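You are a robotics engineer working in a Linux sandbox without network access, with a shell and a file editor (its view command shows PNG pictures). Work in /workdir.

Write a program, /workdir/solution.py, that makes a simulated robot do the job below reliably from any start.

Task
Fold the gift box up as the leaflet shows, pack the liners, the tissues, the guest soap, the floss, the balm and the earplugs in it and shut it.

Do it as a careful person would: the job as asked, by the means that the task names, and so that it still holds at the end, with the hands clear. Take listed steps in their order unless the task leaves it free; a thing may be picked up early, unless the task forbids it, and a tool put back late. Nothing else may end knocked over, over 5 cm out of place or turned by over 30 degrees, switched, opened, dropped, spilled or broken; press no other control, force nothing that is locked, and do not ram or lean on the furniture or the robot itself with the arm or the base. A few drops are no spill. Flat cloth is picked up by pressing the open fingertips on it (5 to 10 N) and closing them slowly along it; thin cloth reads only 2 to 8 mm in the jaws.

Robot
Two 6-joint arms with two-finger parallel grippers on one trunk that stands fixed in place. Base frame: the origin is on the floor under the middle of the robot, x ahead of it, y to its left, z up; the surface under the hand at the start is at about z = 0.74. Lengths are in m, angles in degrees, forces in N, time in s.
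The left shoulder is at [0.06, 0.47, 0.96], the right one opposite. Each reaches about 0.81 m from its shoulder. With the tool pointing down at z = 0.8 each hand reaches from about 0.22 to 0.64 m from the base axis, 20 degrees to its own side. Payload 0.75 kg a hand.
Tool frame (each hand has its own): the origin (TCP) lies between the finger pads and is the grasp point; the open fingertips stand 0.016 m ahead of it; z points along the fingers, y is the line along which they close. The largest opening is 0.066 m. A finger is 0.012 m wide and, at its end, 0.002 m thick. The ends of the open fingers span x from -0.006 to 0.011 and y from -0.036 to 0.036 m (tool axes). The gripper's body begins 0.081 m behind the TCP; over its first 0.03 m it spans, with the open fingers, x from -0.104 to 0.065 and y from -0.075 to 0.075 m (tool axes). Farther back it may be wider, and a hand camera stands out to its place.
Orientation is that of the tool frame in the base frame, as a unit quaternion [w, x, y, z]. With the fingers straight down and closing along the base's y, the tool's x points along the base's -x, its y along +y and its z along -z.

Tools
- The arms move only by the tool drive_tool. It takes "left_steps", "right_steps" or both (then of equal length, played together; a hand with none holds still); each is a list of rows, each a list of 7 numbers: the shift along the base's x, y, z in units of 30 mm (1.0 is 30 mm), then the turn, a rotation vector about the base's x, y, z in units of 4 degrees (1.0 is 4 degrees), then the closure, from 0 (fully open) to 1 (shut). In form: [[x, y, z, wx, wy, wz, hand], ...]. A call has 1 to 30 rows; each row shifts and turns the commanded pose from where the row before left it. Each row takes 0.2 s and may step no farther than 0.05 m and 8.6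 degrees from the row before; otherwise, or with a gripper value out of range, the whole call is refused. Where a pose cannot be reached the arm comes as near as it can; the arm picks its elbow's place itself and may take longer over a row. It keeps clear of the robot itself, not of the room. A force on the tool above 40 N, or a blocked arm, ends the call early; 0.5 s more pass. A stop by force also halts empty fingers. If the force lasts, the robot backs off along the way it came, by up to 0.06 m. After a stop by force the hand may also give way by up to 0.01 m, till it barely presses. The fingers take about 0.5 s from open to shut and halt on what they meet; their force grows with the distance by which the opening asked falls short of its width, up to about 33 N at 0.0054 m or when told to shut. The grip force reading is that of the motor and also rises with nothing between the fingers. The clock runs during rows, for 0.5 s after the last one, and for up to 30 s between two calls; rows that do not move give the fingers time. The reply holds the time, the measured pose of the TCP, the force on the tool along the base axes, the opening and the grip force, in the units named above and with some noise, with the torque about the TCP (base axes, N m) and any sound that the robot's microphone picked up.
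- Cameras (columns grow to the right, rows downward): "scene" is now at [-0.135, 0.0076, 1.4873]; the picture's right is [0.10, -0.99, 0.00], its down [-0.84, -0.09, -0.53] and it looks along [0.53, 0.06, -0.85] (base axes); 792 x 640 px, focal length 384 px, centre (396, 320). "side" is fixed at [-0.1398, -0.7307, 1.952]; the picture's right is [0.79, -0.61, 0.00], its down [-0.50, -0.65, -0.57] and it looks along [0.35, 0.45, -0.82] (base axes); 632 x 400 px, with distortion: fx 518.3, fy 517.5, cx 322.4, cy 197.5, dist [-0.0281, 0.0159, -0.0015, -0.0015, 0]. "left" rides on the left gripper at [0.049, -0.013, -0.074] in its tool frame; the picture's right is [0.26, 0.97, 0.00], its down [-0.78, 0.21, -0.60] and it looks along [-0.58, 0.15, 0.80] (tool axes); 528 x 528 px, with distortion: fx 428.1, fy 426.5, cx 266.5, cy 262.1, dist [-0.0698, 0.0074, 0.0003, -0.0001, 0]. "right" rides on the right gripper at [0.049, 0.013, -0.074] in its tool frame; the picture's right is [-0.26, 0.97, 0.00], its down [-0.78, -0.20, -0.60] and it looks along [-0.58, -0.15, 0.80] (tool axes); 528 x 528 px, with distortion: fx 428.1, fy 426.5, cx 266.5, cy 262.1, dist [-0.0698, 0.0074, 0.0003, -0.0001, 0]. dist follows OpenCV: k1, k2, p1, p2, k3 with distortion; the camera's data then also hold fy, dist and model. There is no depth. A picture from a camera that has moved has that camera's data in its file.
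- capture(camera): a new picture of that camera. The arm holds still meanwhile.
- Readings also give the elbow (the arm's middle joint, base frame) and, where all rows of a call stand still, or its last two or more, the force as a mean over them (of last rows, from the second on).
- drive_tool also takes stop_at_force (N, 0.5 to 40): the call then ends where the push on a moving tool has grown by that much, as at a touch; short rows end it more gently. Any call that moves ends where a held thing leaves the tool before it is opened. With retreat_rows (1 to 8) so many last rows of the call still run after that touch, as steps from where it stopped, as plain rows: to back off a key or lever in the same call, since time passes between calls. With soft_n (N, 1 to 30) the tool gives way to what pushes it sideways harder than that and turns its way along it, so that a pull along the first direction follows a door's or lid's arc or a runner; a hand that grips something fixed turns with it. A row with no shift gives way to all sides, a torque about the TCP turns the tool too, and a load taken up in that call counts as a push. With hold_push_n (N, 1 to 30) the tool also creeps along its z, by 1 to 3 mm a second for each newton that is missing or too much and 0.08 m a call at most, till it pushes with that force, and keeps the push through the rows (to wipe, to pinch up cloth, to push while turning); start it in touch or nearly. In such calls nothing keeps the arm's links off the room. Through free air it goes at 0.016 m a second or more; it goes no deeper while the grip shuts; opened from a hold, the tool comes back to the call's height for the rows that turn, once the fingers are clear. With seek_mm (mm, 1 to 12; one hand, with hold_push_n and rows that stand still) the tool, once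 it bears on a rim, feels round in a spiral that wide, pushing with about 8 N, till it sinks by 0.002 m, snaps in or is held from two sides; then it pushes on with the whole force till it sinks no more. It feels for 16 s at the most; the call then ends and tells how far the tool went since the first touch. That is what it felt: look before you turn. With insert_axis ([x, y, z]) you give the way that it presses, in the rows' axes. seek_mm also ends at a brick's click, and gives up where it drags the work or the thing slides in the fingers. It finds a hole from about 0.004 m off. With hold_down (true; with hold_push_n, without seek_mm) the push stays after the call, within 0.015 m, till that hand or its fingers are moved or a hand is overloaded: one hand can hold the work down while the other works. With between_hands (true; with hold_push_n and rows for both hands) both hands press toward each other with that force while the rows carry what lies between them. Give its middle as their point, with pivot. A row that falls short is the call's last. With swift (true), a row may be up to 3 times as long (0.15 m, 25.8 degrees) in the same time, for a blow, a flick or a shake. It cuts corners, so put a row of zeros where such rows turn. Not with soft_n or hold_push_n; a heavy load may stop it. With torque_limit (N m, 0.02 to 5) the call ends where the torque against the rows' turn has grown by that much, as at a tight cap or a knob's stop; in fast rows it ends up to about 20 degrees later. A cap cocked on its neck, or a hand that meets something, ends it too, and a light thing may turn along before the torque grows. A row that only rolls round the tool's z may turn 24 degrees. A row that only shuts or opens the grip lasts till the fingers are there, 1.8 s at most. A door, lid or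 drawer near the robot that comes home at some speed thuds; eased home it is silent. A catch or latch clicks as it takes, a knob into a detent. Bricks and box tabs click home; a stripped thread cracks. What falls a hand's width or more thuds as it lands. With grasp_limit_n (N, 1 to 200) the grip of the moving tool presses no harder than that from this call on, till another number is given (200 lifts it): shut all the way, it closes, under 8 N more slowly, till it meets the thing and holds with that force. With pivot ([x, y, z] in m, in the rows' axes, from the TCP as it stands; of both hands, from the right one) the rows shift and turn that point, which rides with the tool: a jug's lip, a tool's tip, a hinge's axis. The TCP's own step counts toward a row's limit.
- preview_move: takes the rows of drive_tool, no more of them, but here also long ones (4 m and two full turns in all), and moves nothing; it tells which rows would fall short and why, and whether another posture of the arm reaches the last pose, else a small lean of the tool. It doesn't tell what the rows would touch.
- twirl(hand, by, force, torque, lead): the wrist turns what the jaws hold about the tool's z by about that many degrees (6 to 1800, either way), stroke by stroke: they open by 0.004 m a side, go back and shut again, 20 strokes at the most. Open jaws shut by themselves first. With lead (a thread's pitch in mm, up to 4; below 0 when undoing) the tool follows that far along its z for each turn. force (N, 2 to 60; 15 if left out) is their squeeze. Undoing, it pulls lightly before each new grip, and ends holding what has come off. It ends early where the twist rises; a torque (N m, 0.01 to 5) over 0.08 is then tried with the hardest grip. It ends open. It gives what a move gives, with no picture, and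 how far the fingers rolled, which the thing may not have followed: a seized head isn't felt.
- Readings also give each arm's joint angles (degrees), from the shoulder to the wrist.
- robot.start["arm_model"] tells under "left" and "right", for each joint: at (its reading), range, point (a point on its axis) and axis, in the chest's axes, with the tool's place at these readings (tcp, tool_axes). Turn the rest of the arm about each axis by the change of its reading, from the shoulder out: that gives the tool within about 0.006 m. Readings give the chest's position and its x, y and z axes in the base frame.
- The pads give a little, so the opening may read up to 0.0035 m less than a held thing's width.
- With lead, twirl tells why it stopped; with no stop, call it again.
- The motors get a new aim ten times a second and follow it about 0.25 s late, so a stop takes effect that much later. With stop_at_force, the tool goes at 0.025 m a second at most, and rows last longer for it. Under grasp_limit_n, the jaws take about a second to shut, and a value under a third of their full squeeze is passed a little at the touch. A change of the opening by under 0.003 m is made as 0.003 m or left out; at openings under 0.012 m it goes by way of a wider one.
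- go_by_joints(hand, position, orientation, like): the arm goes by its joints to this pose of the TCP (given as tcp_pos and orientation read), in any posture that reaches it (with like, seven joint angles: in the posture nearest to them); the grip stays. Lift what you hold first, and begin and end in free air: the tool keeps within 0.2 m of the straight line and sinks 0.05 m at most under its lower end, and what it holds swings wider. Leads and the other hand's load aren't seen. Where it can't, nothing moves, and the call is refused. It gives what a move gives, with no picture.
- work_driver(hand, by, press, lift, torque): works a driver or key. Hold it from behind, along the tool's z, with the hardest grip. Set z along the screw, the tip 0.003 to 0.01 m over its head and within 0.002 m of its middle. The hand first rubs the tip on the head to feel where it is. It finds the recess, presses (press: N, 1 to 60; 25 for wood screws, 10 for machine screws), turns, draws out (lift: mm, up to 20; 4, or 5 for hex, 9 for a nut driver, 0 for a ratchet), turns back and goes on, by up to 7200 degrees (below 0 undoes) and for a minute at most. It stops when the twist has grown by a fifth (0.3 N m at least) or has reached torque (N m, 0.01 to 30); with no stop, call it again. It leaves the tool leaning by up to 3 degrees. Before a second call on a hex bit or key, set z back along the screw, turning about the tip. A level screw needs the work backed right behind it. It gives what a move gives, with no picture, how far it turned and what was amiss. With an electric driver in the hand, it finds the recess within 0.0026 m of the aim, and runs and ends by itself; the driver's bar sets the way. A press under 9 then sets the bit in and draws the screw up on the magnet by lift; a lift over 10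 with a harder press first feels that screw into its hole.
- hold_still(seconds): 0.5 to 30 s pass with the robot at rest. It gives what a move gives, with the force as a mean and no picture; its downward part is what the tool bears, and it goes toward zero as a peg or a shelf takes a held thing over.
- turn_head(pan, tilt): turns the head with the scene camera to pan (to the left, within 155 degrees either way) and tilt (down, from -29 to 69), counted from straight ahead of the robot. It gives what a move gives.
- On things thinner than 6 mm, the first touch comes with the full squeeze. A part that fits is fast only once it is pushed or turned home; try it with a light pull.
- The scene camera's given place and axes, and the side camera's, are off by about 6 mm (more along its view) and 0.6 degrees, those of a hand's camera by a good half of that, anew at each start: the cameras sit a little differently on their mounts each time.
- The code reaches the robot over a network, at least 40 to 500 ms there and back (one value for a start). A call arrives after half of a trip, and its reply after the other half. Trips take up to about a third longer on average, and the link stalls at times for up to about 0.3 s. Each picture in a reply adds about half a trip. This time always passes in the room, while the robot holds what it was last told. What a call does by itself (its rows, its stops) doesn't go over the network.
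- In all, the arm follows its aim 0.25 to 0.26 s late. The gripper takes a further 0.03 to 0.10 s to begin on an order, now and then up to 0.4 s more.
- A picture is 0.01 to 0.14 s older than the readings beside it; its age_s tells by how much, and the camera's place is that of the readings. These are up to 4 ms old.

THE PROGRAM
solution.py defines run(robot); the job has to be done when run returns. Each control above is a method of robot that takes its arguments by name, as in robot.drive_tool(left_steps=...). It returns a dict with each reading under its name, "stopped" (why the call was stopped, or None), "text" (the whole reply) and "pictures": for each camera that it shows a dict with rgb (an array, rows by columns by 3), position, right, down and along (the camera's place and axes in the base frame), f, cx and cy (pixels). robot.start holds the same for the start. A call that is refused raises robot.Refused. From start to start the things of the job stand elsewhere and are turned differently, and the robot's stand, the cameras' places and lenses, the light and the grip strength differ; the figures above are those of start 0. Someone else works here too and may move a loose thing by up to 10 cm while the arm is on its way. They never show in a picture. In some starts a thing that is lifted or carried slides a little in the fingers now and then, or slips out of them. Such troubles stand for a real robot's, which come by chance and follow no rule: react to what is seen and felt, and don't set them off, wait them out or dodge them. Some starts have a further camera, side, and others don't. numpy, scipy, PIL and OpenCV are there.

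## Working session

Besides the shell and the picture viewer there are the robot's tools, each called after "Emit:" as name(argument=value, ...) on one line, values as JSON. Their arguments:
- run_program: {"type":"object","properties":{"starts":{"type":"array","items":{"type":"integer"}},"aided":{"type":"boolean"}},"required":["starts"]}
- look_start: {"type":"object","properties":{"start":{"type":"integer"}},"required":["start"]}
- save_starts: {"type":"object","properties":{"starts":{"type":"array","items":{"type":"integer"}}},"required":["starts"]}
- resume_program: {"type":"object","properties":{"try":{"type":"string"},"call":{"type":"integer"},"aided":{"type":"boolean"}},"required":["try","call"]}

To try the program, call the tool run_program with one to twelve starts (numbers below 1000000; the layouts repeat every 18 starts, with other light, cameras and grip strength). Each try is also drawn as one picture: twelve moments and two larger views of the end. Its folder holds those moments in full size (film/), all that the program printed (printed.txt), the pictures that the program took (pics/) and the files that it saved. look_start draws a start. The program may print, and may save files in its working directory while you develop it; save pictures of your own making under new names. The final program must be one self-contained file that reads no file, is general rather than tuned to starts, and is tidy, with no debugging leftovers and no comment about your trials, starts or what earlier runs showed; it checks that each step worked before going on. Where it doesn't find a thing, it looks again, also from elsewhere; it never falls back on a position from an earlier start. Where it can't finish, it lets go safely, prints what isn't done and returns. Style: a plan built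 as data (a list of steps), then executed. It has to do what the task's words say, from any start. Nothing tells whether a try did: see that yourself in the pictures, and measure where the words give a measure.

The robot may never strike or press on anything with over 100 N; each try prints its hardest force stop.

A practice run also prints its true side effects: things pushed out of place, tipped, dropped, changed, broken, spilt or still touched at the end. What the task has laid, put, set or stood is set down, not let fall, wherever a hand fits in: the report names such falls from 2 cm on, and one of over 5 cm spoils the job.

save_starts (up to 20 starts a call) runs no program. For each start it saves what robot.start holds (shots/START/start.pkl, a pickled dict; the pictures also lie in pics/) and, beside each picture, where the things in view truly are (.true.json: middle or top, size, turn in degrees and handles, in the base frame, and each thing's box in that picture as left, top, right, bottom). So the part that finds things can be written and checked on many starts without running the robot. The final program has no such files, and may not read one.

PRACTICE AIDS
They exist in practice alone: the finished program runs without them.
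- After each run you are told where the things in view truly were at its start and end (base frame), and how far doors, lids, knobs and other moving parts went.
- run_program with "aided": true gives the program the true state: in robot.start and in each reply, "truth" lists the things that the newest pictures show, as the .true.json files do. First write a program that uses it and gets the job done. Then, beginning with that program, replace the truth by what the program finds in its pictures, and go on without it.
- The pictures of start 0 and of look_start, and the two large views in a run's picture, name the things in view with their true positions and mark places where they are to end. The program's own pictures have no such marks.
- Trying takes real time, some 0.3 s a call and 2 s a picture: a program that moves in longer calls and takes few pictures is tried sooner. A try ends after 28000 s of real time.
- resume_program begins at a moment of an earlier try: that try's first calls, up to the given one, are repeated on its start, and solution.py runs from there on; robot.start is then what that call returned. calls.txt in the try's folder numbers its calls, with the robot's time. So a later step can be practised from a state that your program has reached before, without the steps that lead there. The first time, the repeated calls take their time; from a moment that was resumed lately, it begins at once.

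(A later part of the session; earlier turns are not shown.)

```bash
cd /workdir; ls; wc -l src/*.py; cat mk.sh; cat src/a_geometry.py src/b_arms.py src/c_box.py
```

```text
allv.pkl
cal_003_start13.pkl
cal_003_start16.pkl
cal_003_start6.pkl
dev.py
exp.py
kin.py
l1
lg
lib0.py
mk.sh
o1.txt
o2.txt
off.py
pics
pv.py
runs
sheet.py
shots
show.py
solution.py
src
src_old
start0
t1.py
t10.py
t11.py
t12.py
t13.py
t14.py
t15.py
t16.py
t2.py
t20.py
t21.py
t22.py
t23.py
t24.py
t25.py
t26.py
t27.py
t28.py
t3.py
t30.py
t31.py
t4.py
t40.py
t41.py
t42.py
t43.py
t44.py
t45.py
t46.py
t47.py
t5.py
t6.py
t7.py
t8.py
t9.py
v
   111 src/a_geometry.py
   255 src/b_arms.py
   137 src/c_box.py
   220 src/d_sight.py
   211 src/dd_fit.py
   109 src/e_hands.py
   263 src/f_ways.py
   121 src/g_goods.py
   459 src/h_job.py
    51 src/i_plan.py
   166 src/x_dev.py
  2103 total
#!/bin/bash
cd /workdir; cat src/[a-w]*_*.py src/x_dev.py $1 > solution.py; python3 -c "import solution"
import contextlib
import functools
import itertools
import re
from collections import namedtuple

import cv2
import numpy as np
from scipy.ndimage import gaussian_filter, map_coordinates, maximum_filter1d
from scipy.optimize import least_squares
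from scipy.spatial import ConvexHull, cKDTree
from scipy.spatial.transform import Rotation

# ---------------------------------------------------------------- geometry

MM = 1e-3
TABLE = 0.74
DECK_FRONT, DECK_TOP = 0.18, 0.833      # the plate on which the arms stand
UP = np.array([0.0, 0.0, 1.0])
DOWN = np.diag([-1.0, 1.0, -1.0])


class Trouble(Exception):
    """A step did not work and could not be put right."""


def unit(v):
    v = np.asarray(v, float)
    return v / (np.linalg.norm(v, axis=-1, keepdims=True) + 1e-12)


def turn(axis, degrees):
    """Rotation matrix about a unit axis."""
    x, y, z = axis
    c, s = np.cos(np.radians(degrees)), np.sin(np.radians(degrees))
    k = 1 - c
    return np.array([[c + x * x * k, x * y * k - z * s, x * z * k + y * s],
                     [x * y * k + z * s, c + y * y * k, y * z * k - x * s],
                     [x * z * k - y * s, y * z * k + x * s, c + z * z * k]])


def rot_x(degrees):
    return turn((1, 0, 0), degrees)


def rot_y(degrees):
    return turn((0, 1, 0), degrees)


def rot_z(degrees):
    return turn((0, 0, 1), degrees)


def from_vector(degrees):
    size = float(np.linalg.norm(degrees))
    return turn(np.asarray(degrees) / size, size) if size > 1e-12 else np.eye(3)


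def to_vector(matrix):
    return Rotation.from_matrix(matrix).as_rotvec(degrees=True)


def wrap(degrees, period=360.0):
    return (degrees + period / 2) % period - period / 2


def span(first, last, step):
    return np.linspace(first, last, int(np.ceil(abs(last - first) / step)) + 1)


class Pose:
    """A frame: its origin p and its axes, the columns of R."""

    def __init__(self, p=(0, 0, 0), R=None):
        self.p = np.array(p, float)
        self.R = np.eye(3) if R is None else np.array(R, float)

    def __matmul__(self, other):
        return Pose(self.p + self.R @ other.p, self.R @ other.R)

    def __call__(self, points):
        return np.asarray(points, float) @ self.R.T + self.p

    def inverse(self):
        return Pose(-self.R.T @ self.p, self.R.T)

    def shifted(self, by):
        return Pose(self.p + by, self.R)

    def toward(self, other, share):
        swing = to_vector(other.R @ self.R.T)
        return Pose(self.p + share * (other.p - self.p), from_vector(share * swing) @ self.R)

    def gap(self, other):
        """Distance and angle to another frame."""
        return np.linalg.norm(other.p - self.p), np.linalg.norm(to_vector(other.R @ self.R.T))


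def about(point, axis, degrees):
    """The motion that turns about a line."""
    R = turn(axis, degrees)
    return Pose(np.asarray(point) - R @ point, R)


def on_table(x, y, yaw):
    return Pose((x, y, TABLE), rot_z(yaw))


def yaw_of(pose):
    return np.degrees(np.arctan2(pose.R[1, 0], pose.R[0, 0]))


# -------------------------------------------------------------------- arms

UPPER_ARM = np.array([0.0596, 0.0, 0.3])
FOREARM, WRIST_TO_TCP = 0.3, 0.1998
JOINT_RANGE = np.array([[-175, 175], [-104, 70], [2, 178], [-175, 175], [-105, 126], [-175, 175]])
SAG = np.array([0.0, 0.21, 0.09, 1.1, 0.9, 0.0])           # degrees per N m of gravity load
FRICTION = np.array([0.19, 0.38, 0.42, 0.22, 0.28, 0.2])   # dead band in degrees, unloaded
FRICTION_PER_LOAD = np.array([0.0, 0.12, 0.0, 0.0, 0.0, 0.0])
FLEX = np.array([0.0, 0.0, 0.0, 0.25, 0.3, 0.0])           # unread bending, degrees per N m
YIELD = np.array([0.37, 0.22, 0.12, 0.65, 0.5, 1.0])       # degrees per N m that the hand exerts
OPENING = 0.066
FINGERTIP = np.array([2.6, 33.1, 16.5]) * MM               # middle of an open finger's end


class Aim:
    """What a hand is to do: its pose, the gap of its fingers, and the force with which it pushes."""

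    def __init__(self, pose, gap, push=(0, 0, 0)):
        self.pose, self.gap, self.push = pose, gap, np.array(push, float)

    def toward(self, other, share):
        return Aim(self.pose.toward(other.pose, share), other.gap, self.push + share * (other.push - self.push))

    def shifted(self, by):
        return Aim(self.pose.shifted(by), self.gap, self.push)

    def backed(self, distance):
        return self.shifted(-distance * self.pose.R[:, 2])

    def pushing(self, push):
        return Aim(self.pose, self.gap, push)

    def opened(self, gap):
        return Aim(self.pose, gap, self.push)

    def rows_to(self, other, step, swing):
        distance, angle = self.pose.gap(other.pose)
        return max(1, int(np.ceil(max(distance / step, angle / swing, np.linalg.norm(other.push - self.push) / 4) - 1e-6)))


class Arm:
    """One arm's kinematics, the errors of its readings, and what it was last told."""

    def __init__(self, name):
        self.name = name
        self.side = s = 1 if name == 'left' else -1
        self.shoulder = np.array([0.06, 0.47 * s, 0.96])
        axes = [[0.2558 * s, 0.9667, 0], [-0.7755, 0.2052 * s, -0.597], [-0.5771, 0.1526 * s, 0.8023]]
        self.drawn_mount = Pose((0.0485, -0.0129 * s, -0.0741), Rotation.from_matrix(np.transpose(axes)).as_matrix())
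        self.errors = np.zeros(17)      # joint offsets; camera turn and shift; base shift and tilt (degrees, mm)
        self.joints = np.zeros(6)       # as last read
        self.told = Pose()              # the commanded pose, in the robot's own terms
        self.sure = False               # whether that pose is known exactly
        self.aim = Aim(Pose(), OPENING)
        self.meant = np.zeros(6)        # joint angles that the last command was to bring about
        self.drift = np.zeros(6)        # the way each joint last moved
        self.gap = OPENING
        self.force = np.zeros(3)

    def chain(self, q):
        """Points on the joints' axes, the axes, and the tool's pose."""
        s = self.side
        R = rot_z(-s * q[0])
        axes = [np.array([0, 0, -s]), R[:, 1], R[:, 1]]
        R = R @ rot_y(q[1])
        elbow = self.shoulder + R @ UPPER_ARM
        R = R @ rot_y(q[2])
        wrist = elbow + FOREARM * R[:, 2]
        axes.append(-s * R[:, 2])
        R = R @ rot_z(-s * q[3])
        axes.append(R[:, 1])
        R = R @ rot_y(q[4]) @ rot_z(-s * q[5])
        axes.append(-s * R[:, 2])
        points = np.array([self.shoulder, self.shoulder, elbow, wrist, wrist, wrist])
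        return points, np.array(axes), Pose(wrist + WRIST_TO_TCP * R[:, 2], R)

    def forward(self, q):
        return self.chain(q)[2]

    def inverse(self, pose):
        """Elbow-up joint angles for a pose; one out of reach gives the arm stretched as far as keeps its elbow up."""
        s = self.side
        w = pose.p - WRIST_TO_TCP * pose.R[:, 2] - self.shoulder
        a, b = np.linalg.norm(UPPER_ARM), FOREARM
        d = min(np.linalg.norm(w), a + b - 0.004)
        heading = np.degrees(np.arctan2(w[1], w[0]))
        upper = np.arctan2(np.hypot(w[0], w[1]), w[2]) - np.arccos((a * a + d * d - b * b) / (2 * a * d))
        fore = np.degrees(upper + np.pi - np.arccos((a * a + b * b - d * d) / (2 * a * b)))
        lift = np.degrees(upper - np.arctan2(UPPER_ARM[0], UPPER_ARM[2]))
        M = (rot_z(heading) @ rot_y(fore)).T @ pose.R
        roll = np.degrees(np.arctan2(M[1, 2], M[0, 2]))
        bend = np.degrees(np.arccos(np.clip(M[2, 2], -1, 1)))
        spin = np.degrees(np.arctan2(M[2, 1], -M[2, 0]))
        return np.array([-s * heading, lift, fore - lift, -s * roll, bend, -s * spin])

    def slack(self, pose):
        """How much farther the arm could stretch at this pose."""
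        wrist = pose.p - WRIST_TO_TCP * pose.R[:, 2]
        return np.linalg.norm(UPPER_ARM) + FOREARM - np.linalg.norm(wrist - self.shoulder)

    def loads(self, q):
        """Gravity's torque on each joint."""
        points, axes, tool = self.chain(q)
        shoulder, elbow, wrist = points[1], points[2], points[3]
        places = np.array([0.3 * shoulder + 0.7 * elbow, 0.65 * elbow + 0.35 * wrist, 0.15 * elbow + 0.85 * wrist,
                           wrist + 0.05 * tool.R[:, 2], wrist + 0.115 * tool.R[:, 2]])
        weights = 9.81 * np.array([0.79, 0.32, 0.41, 0.115, 0.55])
        torques = np.zeros(6)
        for j in range(1, 6):
            lever = weights[j - 1:] @ (places[j - 1:] - points[j])
            torques[j] = axes[j][1] * lever[0] - axes[j][0] * lever[1]
        return torques

    def true_pose(self, q, errors=None):
        errors = self.errors if errors is None else errors
        return self.base(errors) @ self.forward(q + errors[:6] + FLEX * self.loads(q))

    def base(self, errors):
        return Pose(self.shoulder + errors[12:15] * MM, from_vector([*errors[15:], 0])) @ Pose(-self.shoulder)

    def mount(self, errors=None):
        errors = self.errors if errors is None else errors
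        return Pose(self.drawn_mount.p + errors[9:12] * MM, from_vector(errors[6:9]) @ self.drawn_mount.R)

    def joints_for(self, pose):
        """The readings at which the tool truly has this pose."""
        q = self.inverse(self.base(self.errors).inverse() @ pose)
        return q - self.errors[:6] - FLEX * self.loads(q)

    def reaches(self, pose, margin=2.0):
        q = self.joints_for(pose)
        inside = np.all(q > JOINT_RANGE[:, 0] + margin) and np.all(q < JOINT_RANGE[:, 1] - margin)
        return bool(inside and self.slack(pose) > 0.004 and q[4] > 5)

    def follows(self, aims):
        """Whether the arm can go through these aims without turning its wrist over."""
        rolls = [self.joints_for(aim.pose)[5] for aim in aims]
        return all(self.reaches(aim.pose) for aim in aims) and np.abs(np.diff(rolls)).max(initial=0) < 90

    @property
    def pose(self):
        return self.true_pose(self.joints)

    def command_for(self, aim):
        """The command that brings an aim about against sag, friction and the arm's give."""
        q = self.joints_for(aim.pose)
        moves = np.abs(q - self.meant) > 0.03
        self.drift = np.where(moves, np.sign(q - self.meant), self.drift)
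        self.meant = np.where(moves, q, self.meant)
        load = self.loads(q)
        points, axes, tool = self.chain(q)
        effort = np.cross(axes, tool(FINGERTIP * [1, 0, 1]) - points) @ aim.push
        return self.forward(q + self.drift * (FRICTION + FRICTION_PER_LOAD * np.abs(load)) - SAG * load + YIELD * effort)

    def way_to(self, aim, height):
        """A way through free air to a place over an aim, with the TCP no lower than a height."""
        start, end = [Aim(Pose([*a.pose.p[:2], max(a.pose.p[2], height)], a.pose.R), a.gap) for a in (self.aim, aim)]
        first, last = self.joints_for(start.pose), self.joints_for(end.pose)
        shares = np.linspace(0, 1, int(np.abs(last - first)[3:].max() > 70) * 4 + 2)[1:-1]
        between = [Aim(Pose(start.toward(end, share).pose.p, self.true_pose(first + share * (last - first)).R), end.gap) for share in shares]
        return [start] * int(start.pose.p[2] > self.aim.pose.p[2] + MM) + between + [end]

    def read(self, reply):
        w, x, y, z = reply[self.name + '_orientation']
        pose = Pose(reply[self.name + '_tcp_pos'], Rotation.from_quat([x, y, z, w]).as_matrix())
        self.joints = self.refined(np.delete(np.array(reply[self.name + '_joint angles'], float), 2), pose)
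        self.gap = reply[self.name + '_finger_gap']
        self.force = np.array(reply[self.name + '_wrist_force'], float)

    def refined(self, q, pose):
        """Joint angles near q that give the tool's reading, which has more digits than theirs."""
        for _ in range(2):
            points, axes, tool = self.chain(q)
            jacobian = np.vstack([np.cross(axes, tool.p - points).T * np.pi / 180 / MM, axes.T * 2])
            miss = np.r_[(pose.p - tool.p) / MM, to_vector(pose.R @ tool.R.T) * 2]
            q = q + np.linalg.solve(jacobian.T @ jacobian + 0.01 * np.eye(6), jacobian.T @ miss)
        return q


class Body:
    """Moves both arms through true poses."""

    def __init__(self, robot):
        self.robot = robot
        self.arms = {name: Arm(name) for name in ('left', 'right')}
        self.left, self.right = self.arms['left'], self.arms['right']
        self.reply, self.clicks = None, 0
        self.take(robot.start)

    def take(self, reply):
        self.reply = reply
        self.clicks += reply.get('text', '').count('click')
        for arm in self.arms.values():
            arm.read(reply)
        return reply

    def send_to(self, arm, pose):
        """A move by the joints, after which the commanded pose is known exactly."""
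        x, y, z, w = Rotation.from_matrix(pose.R).as_quat()
        self.take(self.robot.go_by_joints(hand=arm.name, position=[float(v) for v in pose.p],
                                          orientation=[float(v) for v in (w, x, y, z)]))
        arm.told, arm.sure = pose, True
        self.start_afresh(arm)

    @staticmethod
    def start_afresh(arm):
        arm.aim, arm.meant, arm.drift = Aim(arm.pose, arm.aim.gap), arm.joints.copy(), np.zeros(6)

    def move(self, ways, step=0.03, swing=6.5, **options):
        """Takes the hands through their aims side by side. An aim may be given as (aim, step) for its own pace."""
        stages, last = [], {arm: arm.aim for arm in ways}
        for i in range(max(len(way) for way in ways.values())):
            legs = {}
            for arm, way in ways.items():
                aim = way[i] if i < len(way) else last[arm]
                legs[arm] = (last[arm], *(aim if isinstance(aim, tuple) else (aim, step)))
            count = max(start.rows_to(end, pace, swing) for start, end, pace in legs.values())
            stages += [{arm: start.toward(end, k / count) for arm, (start, end, _) in legs.items()} for k in range(1, count + 1)]
            last = stages[-1]
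        for _ in range(4):
            stages = self.play(stages, options)
            if not stages:
                return
        raise Trouble('the card keeps slipping from the fingers')

    def play(self, stages, options):
        """Drives through the stages. Gives those that are left where the fingers merely lost touch with something."""
        rows, owners = {arm: [] for arm in stages[0]}, []
        for i, stage in enumerate(stages):
            owners += [i] * self.add_rows(rows, stage)
        for begin in range(0, len(owners), 30):
            reply = self.take(self.robot.drive_tool(**{arm.name + '_steps': rows[arm][begin:begin + 30] for arm in rows}, **options))
            why = reply['stopped'] or next((line for line in reply['text'].splitlines() if 'out of reach' in line), None)
            if why:
                for arm in self.arms.values():
                    arm.told, arm.sure = arm.forward(arm.joints), False
                row = re.search(r'row (\d+)', why)
                if not row or 'left the tool' not in why:
                    raise Trouble('an arm was stopped: ' + why)
                left = stages[owners[min(begin + int(row.group(1)) - 1, len(owners) - 1)]:]
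                return [{**{arm: arm.aim for arm in self.arms.values()}, **stage} for stage in left]
        return []

    @staticmethod
    def add_rows(rows, aims):
        commands = {arm: arm.command_for(aim) for arm, aim in aims.items()}
        count = max(int(max(np.divide(arm.told.gap(command), (0.048, 8.4)))) + 1 for arm, command in commands.items())
        for arm, command in commands.items():
            shift = (command.p - arm.told.p) / 0.03 / count
            swing = to_vector(command.R @ arm.told.R.T) / 4 / count
            closure = np.clip(1 - aims[arm].gap / OPENING, 0, 1)
            rows[arm] += [[float(v) for v in (*shift, *swing, closure)]] * count
            arm.told, arm.aim = command, aims[arm]
        return count

# ----------------------------------------------------------------- the box
# Box frame: origin on the table under the floor's middle, y toward the front wall, z up.
# Side +1 is the one at +x. Outlines are those of the flat blank, in mm.

CARD = 3 * MM
HALF_WIDTH, HALF_DEPTH, HEIGHT = 101.5 * MM, 76.5 * MM, 51 * MM


def mirrored(half):
    return half + [(-x, y) for x, y in half[::-1]]


def make_panels():
    """Each panel's parent, a point on its crease, the crease's axis, and its outline."""
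    panels = {
        'floor': (None, (0, 0), (1, 0), mirrored([(101.5, -76.5), (101.5, 76.5)])),
        'front': ('floor', (0, 76.5), (1, 0), mirrored([(103, 76.5), (103, 126.8)])),
        'rim': ('front', (0, 126.8), (1, 0), mirrored([(99, 126.8), (99, 133.3)])),
        'inner': ('rim', (0, 133.3), (1, 0), mirrored([(99, 133.3), (96.1, 182.3), (73.5, 182.3), (72, 185.3),
                                                       (40, 185.3), (38.5, 182.3)])),
        'back': ('floor', (0, -76.5), (-1, 0), mirrored([(102.5, -127), (102.5, -76.5)])),
        'lid': ('back', (0, -127), (-1, 0), mirrored([(98, -270.5), (98, -127)])),
        'flap': ('lid', (0, -270.5), (-1, 0), mirrored([(80.8, -312.3), (93, -270.5)])),
    }
    for s, sign in ((1, '+'), (-1, '-')):
        def half(outline):
            return [(s * x, y) for x, y in outline][::s]
        panels['side' + sign] = ('floor', (s * 101.5, 0), (0, -s), half([(101.5, -73.5), (152, -73.5), (152, 73.5), (101.5, 73.5)]))
        panels['front ear' + sign] = ('side' + sign, (0, 73.5), (1, 0),
                                      half([(105, 73.5), (150.1, 73.5), (150.1, 113.7), (140, 133.8), (105, 133.8)]))
        panels['back ear' + sign] = ('side' + sign, (0, -73.5), (-1, 0),
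                                     half([(105, -131), (140, -131), (150.1, -111), (150.1, -73.5), (105, -73.5)]))
        panels['wing' + sign] = ('lid', (s * 98, 0), (0, -s), half([(98, -263), (139.5, -247.2), (139.5, -180), (131.5, -162.5),
                                                                    (122, -147), (112, -137.3), (98, -131.5)]))
    return {name: (parent, np.array([*point, 0]) * MM + UP * CARD / 2, np.array([*axis, 0.0]),
                   np.c_[np.array(outline) * MM, np.full(len(outline), CARD / 2)])
            for name, (parent, point, axis, outline) in panels.items()}


PANELS = make_panels()
SLOTS = [np.array([(37.7, 68.3), (37.7, 72.8), (74.4, 72.8), (74.4, 68.3)])[::s] * [s * MM, MM] for s in (1, -1)]


class Box:
    """Where the box lies and how far each crease is folded."""

    def __init__(self, pose, folds=None):
        self.pose = pose
        self.folds = {name: 0.0 for name in PANELS}
        self.folds.update(folds or {})

    def changed(self, folds):
        return Box(self.pose, {**self.folds, **folds})

    @property
    def slope(self):
        return self.folds['back'] + self.folds['lid']

    def sloped(self, slope):
        """The box with its lid at a slope. Back wall and lid share the bend till the wall meets its ears."""
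        back = np.clip(self.folds['back'] + 0.75 * (slope - self.slope), 0, 90)
        return self.changed({'back': back, 'lid': slope - back})

    def frames(self):
        """For each panel, the motion from the flat blank's coordinates to the base frame."""
        frames = {}
        for name, (parent, point, axis, _) in PANELS.items():
            frames[name] = frames[parent] @ about(point, axis, self.folds[name]) if parent else self.pose
        return frames

    def raised_points(self):
        points = np.vstack([frame(PANEL_POINTS[name]) for name, frame in self.frames().items()])
        return points[points[:, 2] > TABLE + 8 * MM]


def panel_points(outline, pitch=8 * MM):
    """Points all over a panel."""
    low, high = outline.min(0), outline.max(0)
    grid = np.stack(np.meshgrid(span(low[0], high[0], pitch), span(low[1], high[1], pitch), low[2]), -1).reshape(-1, 3)
    contour = (outline[:, :2] / MM).astype(np.float32)
    return grid[[cv2.pointPolygonTest(contour, tuple(point[:2] / MM), True) > -1 for point in grid]]


PANEL_POINTS = {name: panel_points(panel[3]) for name, panel in PANELS.items()}


def flat_mask(resolution, margin=0.04):
    """The flat blank as a picture from above, and the box coordinates of its first pixel."""
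    corner = np.array([-0.152, -0.313]) - margin
    size = np.ceil((np.array([0.304, 0.499]) + 2 * margin) / resolution).astype(int)
    mask = np.zeros(size[::-1], np.uint8)
    for _, _, _, outline in PANELS.values():
        cv2.fillPoly(mask, [np.round((outline[:, :2] - corner) / resolution * 16).astype(np.int32)], 1, shift=4)
    return mask, corner


def flat_edges():
    """Points along the flat blank's cut edges, with their outward normals."""
    mask, corner = flat_mask(0.5 * MM)
    points, normals = [], []
    for outline in [panel[3][:, :2] for panel in PANELS.values()] + SLOTS:
        for a, b in zip(outline, np.roll(outline, -1, 0)):
            length = np.linalg.norm(b - a)
            normal = unit([b[1] - a[1], a[0] - b[0]])
            for along in np.arange(3 * MM, length - 2.9 * MM, 5 * MM):
                point = a + unit(b - a) * along
                column, row = np.round((point + 5 * MM * normal - corner) / (0.5 * MM)).astype(int)
                if not mask[row, column] or any(outline is slot for slot in SLOTS):
                    points.append([*point, CARD])
                    normals.append([*normal, 0])
    return np.array(points), np.array(normals)


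FLAT_EDGES = flat_edges()



class Crease:
    """A place on a panel's crease, and the arcs that the panel sweeps about it."""

    def __init__(self, box, name, along=0.0):
        parent, point, axis, _ = PANELS[name]
        frame = box.frames()[parent]
        self.origin = frame(point + np.abs(axis) * along)
        self.axis, self.inward = frame.R @ axis, frame.R[:, 2]
        self.out = np.cross(self.inward, self.axis)

    def radial(self, angle):
        return turn(self.axis, angle) @ self.out

    def tangent(self, angle):
        return turn(self.axis, angle) @ self.inward

    def outside(self, angle, radius):
        """A point on the panel's outer face."""
        return self.origin + radius * self.radial(angle) - CARD / 2 * self.tangent(angle)
```

```bash
cd /workdir; cat src/e_hands.py src/f_ways.py
```

```text
# ------------------------------------------------------------ hand postures

TIP_WIDTH, TIP_THICKNESS = 9.6 * MM, 2 * MM


def hand_axes(closing, lean=(0, 0, 0)):
    """Tool axes: closing along a level direction, the wrist leaning by a level vector of so many degrees."""
    closing = unit(closing)
    upright = np.array([np.cross(closing, -UP), closing, -UP]).T
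    return from_vector(np.cross(UP, lean)) @ upright


def fingertip_at(point, R, finger=0, gap=0.0, push=(0, 0, 0), flank=0):
    """The aim that has a finger's end over a point, its lowest corner level with it.

    finger is +1 or -1 along the tool's y, flank likewise along its x; 0 means the middle."""
    middle = R @ [FINGERTIP[0] + flank * TIP_WIDTH / 2, finger * gap / 2, FINGERTIP[2]]
    drop = (abs(R[2, 0]) + flank * R[2, 0]) * TIP_WIDTH / 2 + max(0.0, -R[2, 1] * finger if finger else abs(R[2, 1])) * TIP_THICKNESS
    return Aim(Pose(np.asarray(point) - middle + UP * drop, R), gap, push)


def reaching_axes(arm, point, least=0.0, swing=0.0, flip=1, closing=None):
    """Tool axes that lean toward the arm's shoulder, or so many degrees beside it, just enough to reach a point."""
    inward = rot_z(swing) @ unit((arm.shoulder - point) * [1, 1, 0])
    for lean in np.arange(least, 50.0, 1.5):
        R = hand_axes(flip * (np.cross(inward, UP) if closing is None else closing), inward * lean)
        pose = fingertip_at(point, R).pose
        if arm.slack(pose) > 0.02 and arm.joints_for(pose)[1] < JOINT_RANGE[1, 1] - 3:
            break
    return R


# The gripper's rail, depth camera, hand camera and wrist, as ranges along the tool's axes.
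GRIPPER = np.array([[[-25, 25], [-75, 75], [-111, -81]], [[-104, 0], [-25, 25], [-140, -81]],
                    [[0, 65], [-30, 30], [-110, -62]], [[-35, 35], [-45, 45], [-230, -111]]]) * MM
GRIPPER_POINTS = np.vstack([np.stack(np.meshgrid(*[span(*extent, 0.015) for extent in part]), -1).reshape(-1, 3) for part in GRIPPER])


def hand_points(aim):
    """Points all over a gripper and its fingers."""
    fingers = [[x, s * (aim.gap / 2 + y), FINGERTIP[2] - h] for h in np.arange(0, 0.098, 0.008) for s in (1, -1)
               for x in (max(-0.002 - 0.371 * h, -0.018), min(0.0074 + 0.2 * h, 0.018)) for y in (0, TIP_THICKNESS + 0.43 * h)]
    return aim.pose(np.vstack([GRIPPER_POINTS, fingers]))


def deck_clearance(points):
    return np.hypot(np.maximum(points[:, 0] - DECK_FRONT, 0), np.maximum(points[:, 2] - DECK_TOP, 0)).min()


def aim_of(leg):
    return leg[0] if isinstance(leg, tuple) else leg


def shifted(way, by):
    return [(leg[0].shifted(by), leg[1]) if isinstance(leg, tuple) else leg.shifted(by) for leg in way]


def holding_aim(arm, spots, other_way, card):
    """Of the ways to press with both fingertips on one of the spots, each given with the widest gap
    that it allows, one that keeps clear of the other hand and the raised card."""
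    other = cKDTree(np.vstack([hand_points(aim_of(leg)) for leg in other_way]))
    card = cKDTree(card) if len(card) else other
    best = (-np.inf, None)
    for rank, (spot, gap) in enumerate(spots):
        for swing, flip, least in itertools.product((0, -15, 15, -30, 30, -50, 50), (1, -1), (12, 24, 36)):
            aim = fingertip_at(spot, reaching_axes(arm, spot, least, swing, flip), gap=gap)
            if not arm.follows([aim, aim.shifted(UP * 0.09)]):
                continue
            points = hand_points(aim)
            room = min(other.query(points, distance_upper_bound=0.04)[0].min() / 0.035,
                       card.query(np.vstack([points, points + UP * 0.03]), distance_upper_bound=0.02)[0].min() / 0.013,
                       deck_clearance(points) / 0.015, (points[:len(GRIPPER_POINTS), 2].min() - TABLE) / 0.025, 1.0)
            score = room - 0.03 * rank - 0.0005 * abs(swing) - 0.02 * (flip < 0) - 0.001 * least
            if score > best[0]:
                best = (score, aim)
    if best[0] < 0:
        raise Trouble('the box cannot be held where it lies')
    return best[1]


def viewing_aim(arm, target, heading, distance, slant=28):
    """The aim at which a hand's camera sees a point just past the open fingertips, as steeply as the arm's reach allows."""
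    level = rot_z(heading) @ [1, 0, 0]
    right = np.cross(UP, level)
    for farther, slant in itertools.product((1.0, 1.3, 1.6), np.arange(slant, 64, 2.0)):
        along = turn(right, -slant) @ -UP
        camera = Pose(target - farther * distance * (turn(right, -9) @ along), np.array([right, np.cross(along, right), along]).T)
        pose = camera @ arm.mount().inverse()
        if arm.slack(pose) > 0.015 and arm.reaches(pose):
            break
    return Aim(pose, OPENING)


def survey_aims(arm, blank, pictures, count=7):
    """Well-spread postures from which a hand's camera sees the flat blank, till there are pictures enough."""
    chance = np.random.default_rng(1)
    for _ in range(20000):
        R = from_vector(np.r_[chance.uniform(-40, 40, 2), 0]) @ rot_z(chance.uniform(-90, 90) - arm.side * 30) @ DOWN
        camera = Pose(R=R) @ arm.mount()
        target = blank([chance.uniform(-0.07, 0.07), chance.uniform(0.05, 0.13), 0])
        aim = Aim(Pose(target - camera.R[:, 2] * (chance.uniform(0.2, 0.33) if len(pictures) > 1 else 0.34) - camera.p, R), OPENING)
        tcp, wrist, q = aim.pose.p, aim.backed(WRIST_TO_TCP).pose.p, arm.inverse(aim.pose)
        easy = q[2] > 35 and abs(q[3]) < 70 and 25 < q[4] < 112 and abs(q[5]) < 130
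        free = tcp[2] > TABLE + 0.09 and 0.28 < tcp[0] < 0.47 and 0.27 < wrist[0] < 0.5
        if camera.R[2, 2] < -0.65 and easy and free and arm.reaches(aim.pose) and deck_clearance(hand_points(aim)) > 0.035:
            yield aim
        if len(pictures) >= count:
            return

# ------------------------------------------------------- the ways of the hands
# A way is a list of aims. Card springs back, so each crease is bent well past where it is to stay.

SIDE_WIDTH = 50.5 * MM
SIGN = {1: '+', -1: '-'}


def through(at, keys, counts):
    """The aims along straight stretches between rows of key values, so many to each stretch."""
    keys = np.array(keys, float)
    return [at(*(a + k / count * (b - a))) for a, b, count in zip(keys, keys[1:], counts) for k in range(1, count + 1)]


def pry_ways(box, s, push=14, peak=48):
    """The ways to set a finger on the table beside a flat side, to press its pad against the edge, and to flick the side up."""
    crease = Crease(box, 'side' + SIGN[s])

    def at(angle, beyond=0.0, radial=0.0, down=0.0):
        force = -radial * crease.radial(angle) + min(angle / 10, 2.5) * crease.tangent(angle) - down * UP
        R = hand_axes(box.pose.R[:, 0], crease.out * (8 + 2 * s - 0.2 * angle))
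        return fingertip_at(crease.outside(angle, SIDE_WIDTH + beyond), R, s, 0.064, force)

    start, last = at(0, 7 * MM), at(20, 10 * MM)
    return ([start.shifted(UP * 0.03), (start.shifted(UP * 0.01), 0.02), (at(0, 7 * MM, down=3), 0.004)],
            [(at(0, 0, 4, 1), 0.004), at(0, 0, push, 1), at(0, 0, push, 1)],
            [at(angle, 0, push) for angle in span(0, peak, 6)[1:]]
            + [at(peak, 0, push - 4), at(peak - 8, 0, push - 6), at(peak - 16, 0, 5), at(peak - 22, 0, 1), last, last.shifted(UP * 0.04)])


def side_way(box, s, peak=147):
    """Takes a side by its raised edge and bends it over as far as it goes."""
    name = 'side' + SIGN[s]
    crease, first = Crease(box, name, -0.01), box.folds[name]

    def at(angle, share=1.0):
        R = hand_axes(box.pose.R[:, 0], crease.out * np.interp(angle, [40, 90], [2, 12]))
        if angle < 80:
            point = crease.outside(angle, SIDE_WIDTH) - 11 * MM * UP
            point[2] = max(point[2], TABLE + MM)
        else:
            point = crease.outside(angle, SIDE_WIDTH - 10 * MM)
        force = np.interp(angle, [0, 90], [2, 4.5]) * crease.tangent(angle) - np.interp(angle, [30, 70], [4, 0]) * crease.radial(angle)
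        return fingertip_at(point, R, s, np.interp(angle, [70, 125], [0.055, 0.02]), force * share)

    start, last = at(first, 0).shifted(crease.out * 0.012), at(70, 0)
    return ([start.shifted(UP * 0.04), (start, 0.01), (at(first), 0.004)] + [at(angle) for angle in span(first, peak, 7)]
            + [at(peak, share=4)] * 12 + [at(peak)] + [at(angle, 0) for angle in span(peak, 70, 9)] + [last.shifted(UP * 0.05)])


def ear_way(box, arm, end, s, peak=135):
    """Takes an ear's far end between the fingers, low down, and turns it past square."""
    name = end + ' ear' + SIGN[s]
    crease, first = Crease(box, name, s * 0.111), box.folds[name]
    sense = np.sign(crease.axis @ UP)

    def at(angle, limits, back=0.0, force=0.0):
        skew = np.clip(angle - np.interp(angle, [60, 140], [0, 22]), *limits) - angle
        R = hand_axes(-sense * crease.tangent(angle + skew) * [1, 1, 0])
        point = crease.outside(angle, 0.046) - (back + abs(np.sin(np.radians(skew))) * TIP_WIDTH / 2) * crease.tangent(angle)
        return fingertip_at(point, R, sense, 0.013 + 2 * back + 0.0002 * max(skew, 0), force * crease.tangent(angle))

    for limits in [limits for cut in range(0, 55, 3) for limits in ((cut - 3, 180), (-10, 125 - cut))]:
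        if arm.follows([at(first, limits, 9 * MM)] + [at(angle, limits) for angle in span(first, peak, 10)]):
            break
    else:
        raise Trouble('an ear is out of reach')
    start, last = at(first, limits, 9 * MM), at(65, limits, 9 * MM)
    return ([start.shifted(crease.axis * sense * 0.045), (start, 0.012)]
            + [at(angle, limits, force=np.interp(angle, [0, 140], [0.5, 2])) for angle in span(first, peak, 8)] + [at(peak, limits, force=2)]
            + [at(angle, limits) for angle in span(peak, 85, 14)] + [last, last.shifted(UP * 0.055)])


def squeeze_way(box, end, s, first=50):
    """Sweeps a folded ear on with one finger and squeezes it flat against its side."""
    outboard = s * box.pose.R[:, 0]
    R = hand_axes(box.pose.R[:, 0] * (1 if end == 'front' else -1))

    def at(angle, back=0.0, force=0.0):
        crease = Crease(box.changed({'side' + SIGN[s]: np.interp(angle, [70, 150], [84, 95])}), end + ' ear' + SIGN[s], s * 0.131)
        ahead = crease.tangent(angle)
        pad = crease.outside(angle, 0.039) - ahead * (back + np.abs(ahead @ R) @ [9 * MM, 4 * MM, 0]) + outboard * 4 * MM
        gap = (crease.origin - pad) @ outboard + np.interp(angle, [105, 135], [22, 3]) * MM
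        return fingertip_at(pad, R, -np.sign(R[:, 1] @ outboard), max(gap, 0.013), force * ahead * abs(ahead @ R[:, 0]))

    start, last = at(first, 5 * MM), at(85, 5 * MM)
    return ([start.shifted(UP * 0.035), (start, 0.012)] + [at(angle, force=3) for angle in span(first, 165, 9)]
            + [at(175).opened(0)] * 7 + [at(angle) for angle in span(160, 95, 13)] + [last, last.shifted(UP * 0.05)])


def side_grip(box, arm, s, along, lean):
    """The aim, with open fingers, at which they would close on an upright side; the wrist leans toward the front."""
    frame = box.changed({'side' + SIGN[s]: 89}).frames()['side' + SIGN[s]]
    R = hand_axes(box.pose.R[:, 0] * -arm.side, box.pose.R[:, 1] * lean)
    return fingertip_at(frame([s * 0.126, along, CARD / 2]), R, gap=0.04)


def tilt_ways(box, arm, peak=64):
    """Takes a side by its top and tips the floor up about the crease of the front wall, which the other hand keeps flat.
    The first way ends where the crease is slack again, the second lays the box down."""
    crease, grip = Crease(box, 'front'), side_grip(box, arm, 1, -0.01, -45)

    def at(angle, force=0.0):
        return Aim(about(crease.origin, crease.axis, -angle) @ grip.pose, 0.0, force * (turn(crease.axis, -angle) @ UP))

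    return ([grip.shifted(UP * 0.05), (grip, 0.015)] + [at(0)] * 4 + [at(angle, min(angle / 10, 2)) for angle in span(0, peak, 5)]
            + [at(peak, 2)] * 9 + [at(angle) for angle in span(peak, peak / 2, 6)],
            [at(angle) for angle in span(peak / 2, 0, 5)] + [grip] * 3 + [grip.shifted(UP * 0.07)])


def curl_way(box):
    """With one fingertip on the front wall and the other finger under the inner wall's edge, rolls the wall top far over."""
    front, rim = box.folds['front'], box.folds['rim'] + box.folds['inner']
    forward = box.pose.R[:, 1]

    def at(front, rim, slope, wider, raised, force):
        frames = box.changed({'front': front, 'rim': rim, 'inner': 0}).frames()
        point = frames['front']([-0.01, 0.117, CARD + raised * MM])
        R = hand_axes(forward, forward * (90 - slope))
        gap = (frames['inner']([0, 0.1823, 0]) - point) @ R[:, 1] + wider * MM
        return fingertip_at(point, R, -1, min(gap, OPENING), -UP * force)

    slope = max(63, front + rim + 25)
    keys = [[front, rim, slope, 12, 6, 0], [front, rim, slope, 0, 0, 3], [front - 8, 85, 134, 0, 0, 7], [15, 131, 146, 0, 0, 5]]
    start, last = at(*keys[0]), at(front - 8, 72, 105, 22, 5, 0)
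    return ([start.backed(0.07), (start, 0.015)] + through(at, keys, (2, 12, 7)) + [at(*keys[-1])] * 8
            + [at(front - 8, 85, 125, 4, 0, 2), last, last.shifted(UP * 0.07)])


def lock_ways(box):
    """Leans the curled inner wall over with one finger, stands the front wall up with the other, and presses the
    inner wall down over the ears till the hand stands astride the two walls."""
    across, forward = box.pose.R[:, 0], box.pose.R[:, 1]

    def at(front, rim, inner, radius, wider, inward, down):
        state = box.changed({'front': front, 'rim': rim, 'inner': inner})
        point = Crease(state, 'inner').outside(inner, radius * MM)
        lean = np.interp(front + rim + inner, [147, 185, 230, 270], [50, 17, 6, 0])
        R = hand_axes(forward, forward * lean - across * np.interp(lean, [0, 25], [23, 8]))
        wall = Crease(state, 'front')
        normal = -wall.tangent(front)
        gap = np.clip((wall.outside(front, 0) - point) @ normal / (R[:, 1] @ normal) + wider * MM, 0, OPENING)
        return fingertip_at(point, R, -1, gap, -inward * forward - down * UP)

    keys = [[box.folds['front'], box.folds['rim'], box.folds['inner'], 38, 22, 0, 0], [48, 94, 2, 40, 8, 1, 1], [58, 86, 2, 41, 0, 3, 0],
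            [83, 64, 0, 41, 0, 2, 0], [88, 84, 8, 40, 3, 0, 4], [89, 88, 20, 40, 5, 0, 12]]
    start = at(*keys[0]).shifted(forward * 0.012)
    way = through(at, keys, (6, 2, 4, 4, 3))
    down = [at(90, 95, inner, 42, 4, 0, np.interp(inner, [35, 62], [15, 7])).opened(0.026) for inner in span(22, 62, 5)]
    return [start.shifted(UP * 0.03), (start, 0.015)] + way[:6], way[6:], down + [astride_aim(box, 0.029).pushing(-UP * 6).opened(0.026)] * 3


def astride_aim(box, gap, roll=0.0):
    """The aim with one fingertip at the foot of the front wall and the other on the floor before the inner wall."""
    R = turn(box.pose.R[:, 0], -roll) @ hand_axes(box.pose.R[:, 1], -box.pose.R[:, 0] * 23)
    return fingertip_at(box.pose([0, 0.078, CARD + MM]), R, 1, gap, -UP * 2)


def front_grip(box):
    """The aim, with open fingers, at which they would close on the double wall."""
    return fingertip_at(box.pose([0, 0.072, 0.028]), hand_axes(box.pose.R[:, 1], -box.pose.R[:, 0] * 20), gap=0.032)


def flap_aim(box, gap=0.0, pull=0.0, depth=18):
    """The aim that has the flap's edge straight between the fingers."""
    frame = box.frames()['flap']
    R = np.array([np.cross(frame.R[:, 2], frame.R[:, 1]), frame.R[:, 2], frame.R[:, 1]]).T
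    return Aim(Pose(frame([0, -0.3123 + depth * MM, CARD / 2]) - R @ (FINGERTIP * [1, 0, 1]), R), gap, -pull * R[:, 2])


def raise_ways(box, grip, tip=20, peak=101):
    """One hand, at its grip on a side, tips the box forward; the other takes the flap, which has come off the table,
    and swings the back wall up by it. The ways to tip, to take, and of both hands while it swings."""
    first = box.folds['back'] - 3

    def tipped(angle):
        return about(box.pose([0, HALF_DEPTH, 0]), box.pose.R[:, 0], -angle)

    def at(angle, back, pull=0.0, press=0.0):
        return flap_aim(Box(tipped(angle) @ box.pose, {**box.folds, 'back': back}), pull=pull, depth=22)

    def held(angle, back=0.0, pull=0.0, press=0.0):
        return Aim(tipped(angle) @ grip.pose, 0.0, -UP * press - at(angle, back, pull).push)

    start, last = at(tip - 2, first).opened(OPENING), at(0, 50).opened(0.05)
    keys = [[tip - 2, first, 0, 0], [tip - 2, first, 6, 0], [0, 28, 6, 5], [0, 42, 2, 8], [0, peak, 2, 8], [0, peak, 2, 8], [0, 50, 0, 8]]
    counts = (2, 8, 3, 9, 2, 6)
    return ([(grip, 0.015)] + [held(0)] * 4 + [held(angle) for angle in span(0, tip, 3)],
            [start.backed(0.05), (start, 0.015)] + [start.opened(0)] * 4,
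            through(held, keys, counts), through(at, keys, counts) + [last] * 3 + [last.backed(0.05)])


def wing_ways(box, s, slope, peak=140):
    """Takes a wing's front corner between the fingers and rolls it over toward the lid."""
    name = 'wing' + SIGN[s]
    first = box.folds[name]

    def at(angle, slope=slope, gap=0.0):
        frame = box.sloped(slope).changed({name: angle}).frames()[name]
        along = frame.R @ rot_z(s * np.interp(angle, [50, 135], [0, 21])) @ [0, 1, 0]
        closing = -s * frame.R[:, 2]
        R = np.array([np.cross(closing, along), closing, along]).T
        return Aim(Pose(frame([s * 0.128, -0.241, CARD / 2]) - R @ [FINGERTIP[0], 0, 0.009], R), gap)

    start, last = at(first, box.slope, 0.056), at(78, gap=0.03)
    return ([start.backed(0.05), (start, 0.015)] + [start.opened(0)] * 4,
            [at(angle) for angle in span(first, peak, 7)] + [at(peak)] * 3 + [at(angle) for angle in span(peak, 78, 7)] + [last] * 3 + [last.backed(0.06)])


def wing_squeeze_ways(box, s):
    """With one finger under the lid, sweeps a standing wing on with the other and squeezes it toward the lid."""
    name = 'wing' + SIGN[s]
    crease, lid = Crease(box, name, -0.227), box.frames()['lid'].R
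    R = np.array([s * lid[:, 0], -s * lid[:, 2], lid[:, 1]]).T

    def at(inward, height, below, force):
        pad = crease.origin - crease.out * inward * MM + crease.inward * height * MM
        gap = (height + below) * MM + CARD / 2
        return Aim(Pose(pad - R @ [0, -s * gap / 2, FINGERTIP[2]], R), gap, -crease.out * force)

    first = -21 - 41 * np.cos(np.radians(box.folds[name]))
    keys = [[first, 24, 24, 0], [-8, 27, 20, 1], [8, 26, 6, 4], [34, 23, 2, 4], [34, 15.5, 0, 2]]
    start, last = at(*keys[0]), at(-15, 30, 15, 0)
    return [start.backed(0.05), (start, 0.015)], through(at, keys, (2, 3, 5, 3)) + [at(*keys[-1])] * 8 + [at(20, 27, 3, 0), last, last.backed(0.06)]


def flap_ways(box, slope=20, peak=140):
    """Takes the flap between the fingers and swings it over."""
    def at(angle, gap=0.0):
        return flap_aim(box.sloped(slope).changed({'flap': angle}), gap)

    start, last = flap_aim(box, 0.05), at(peak / 2, 0.04)
    return ([start.backed(0.05), (start, 0.015)] + [start.opened(0)] * 4,
            [at(angle) for angle in span(box.folds['flap'], peak, 6)] + [at(peak)] * 6
            + [at(angle) for angle in span(peak, peak / 2, 6)] + [last] * 3 + [last.backed(0.05)])


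def corner_aim(box, slope, flap, wider, skew=None, push=(0, 0, 0)):
    """The aim that has one fingertip on the lid and the other on the flap, astride the crease between them."""
    frames = box.sloped(slope).changed({'flap': flap}).frames()
    rear, front = frames['lid']([0, -0.2395, 0]), frames['flap']([0, -0.2975, 0])
    across = box.pose.R[:, 0]
    closing = unit(front - rear) if skew is None else turn(across, -skew) @ -frames['lid'].R[:, 1]
    R = turn(closing, -np.interp(slope, [60, 150], [0, 22])) @ np.array([-across, closing, -np.cross(across, closing)]).T
    gap = np.clip(np.linalg.norm(front - rear) + wider * MM, 0, OPENING)
    return Aim(Pose(rear - R @ [FINGERTIP[0], -gap / 2, FINGERTIP[2]], R), gap, push)


def shut_ways(box):
    """Lifts the lid, pinches the flap far in, lowers the lid with the flap behind the front wall, and lets the flap go."""
    first, flap, forward = box.slope, box.folds['flap'], box.pose.R[:, 1]

    def at(*shape, **options):
        return corner_aim(box, *shape, **options)

    start = at(first - 3, flap, 40, 100 - first)
    lift = ([start.backed(0.05), (start, 0.015)]
            + [at(slope, flap, 40, np.interp(slope, [first, 78], [100 - first, flap / 2 - 1])) for slope in span(first, 78, 4)])
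    pinch = ([at(78, flap, 8), at(78, flap, 0)] + [at(np.interp(angle, [flap, 130], [78, 88]), angle, -2) for angle in span(flap, 130, 8)]
             + [at(slope, 130, -2, push=forward * 2) for slope in span(88, 100, 4)])
    lower = [at(slope, 130, -2, push=forward) for slope in span(100, 170, 4)]
    keys = ((171, 125, -2), (171, 112, 0), (172, 98, 2, 35), (174, 96, 10, 12), (177, 93, 10, -3), (180, 90, 10, -10), (180, 90, 10, -10))
    return lift, pinch, lower, [at(*key, push=-UP * 3) for key in keys]
```

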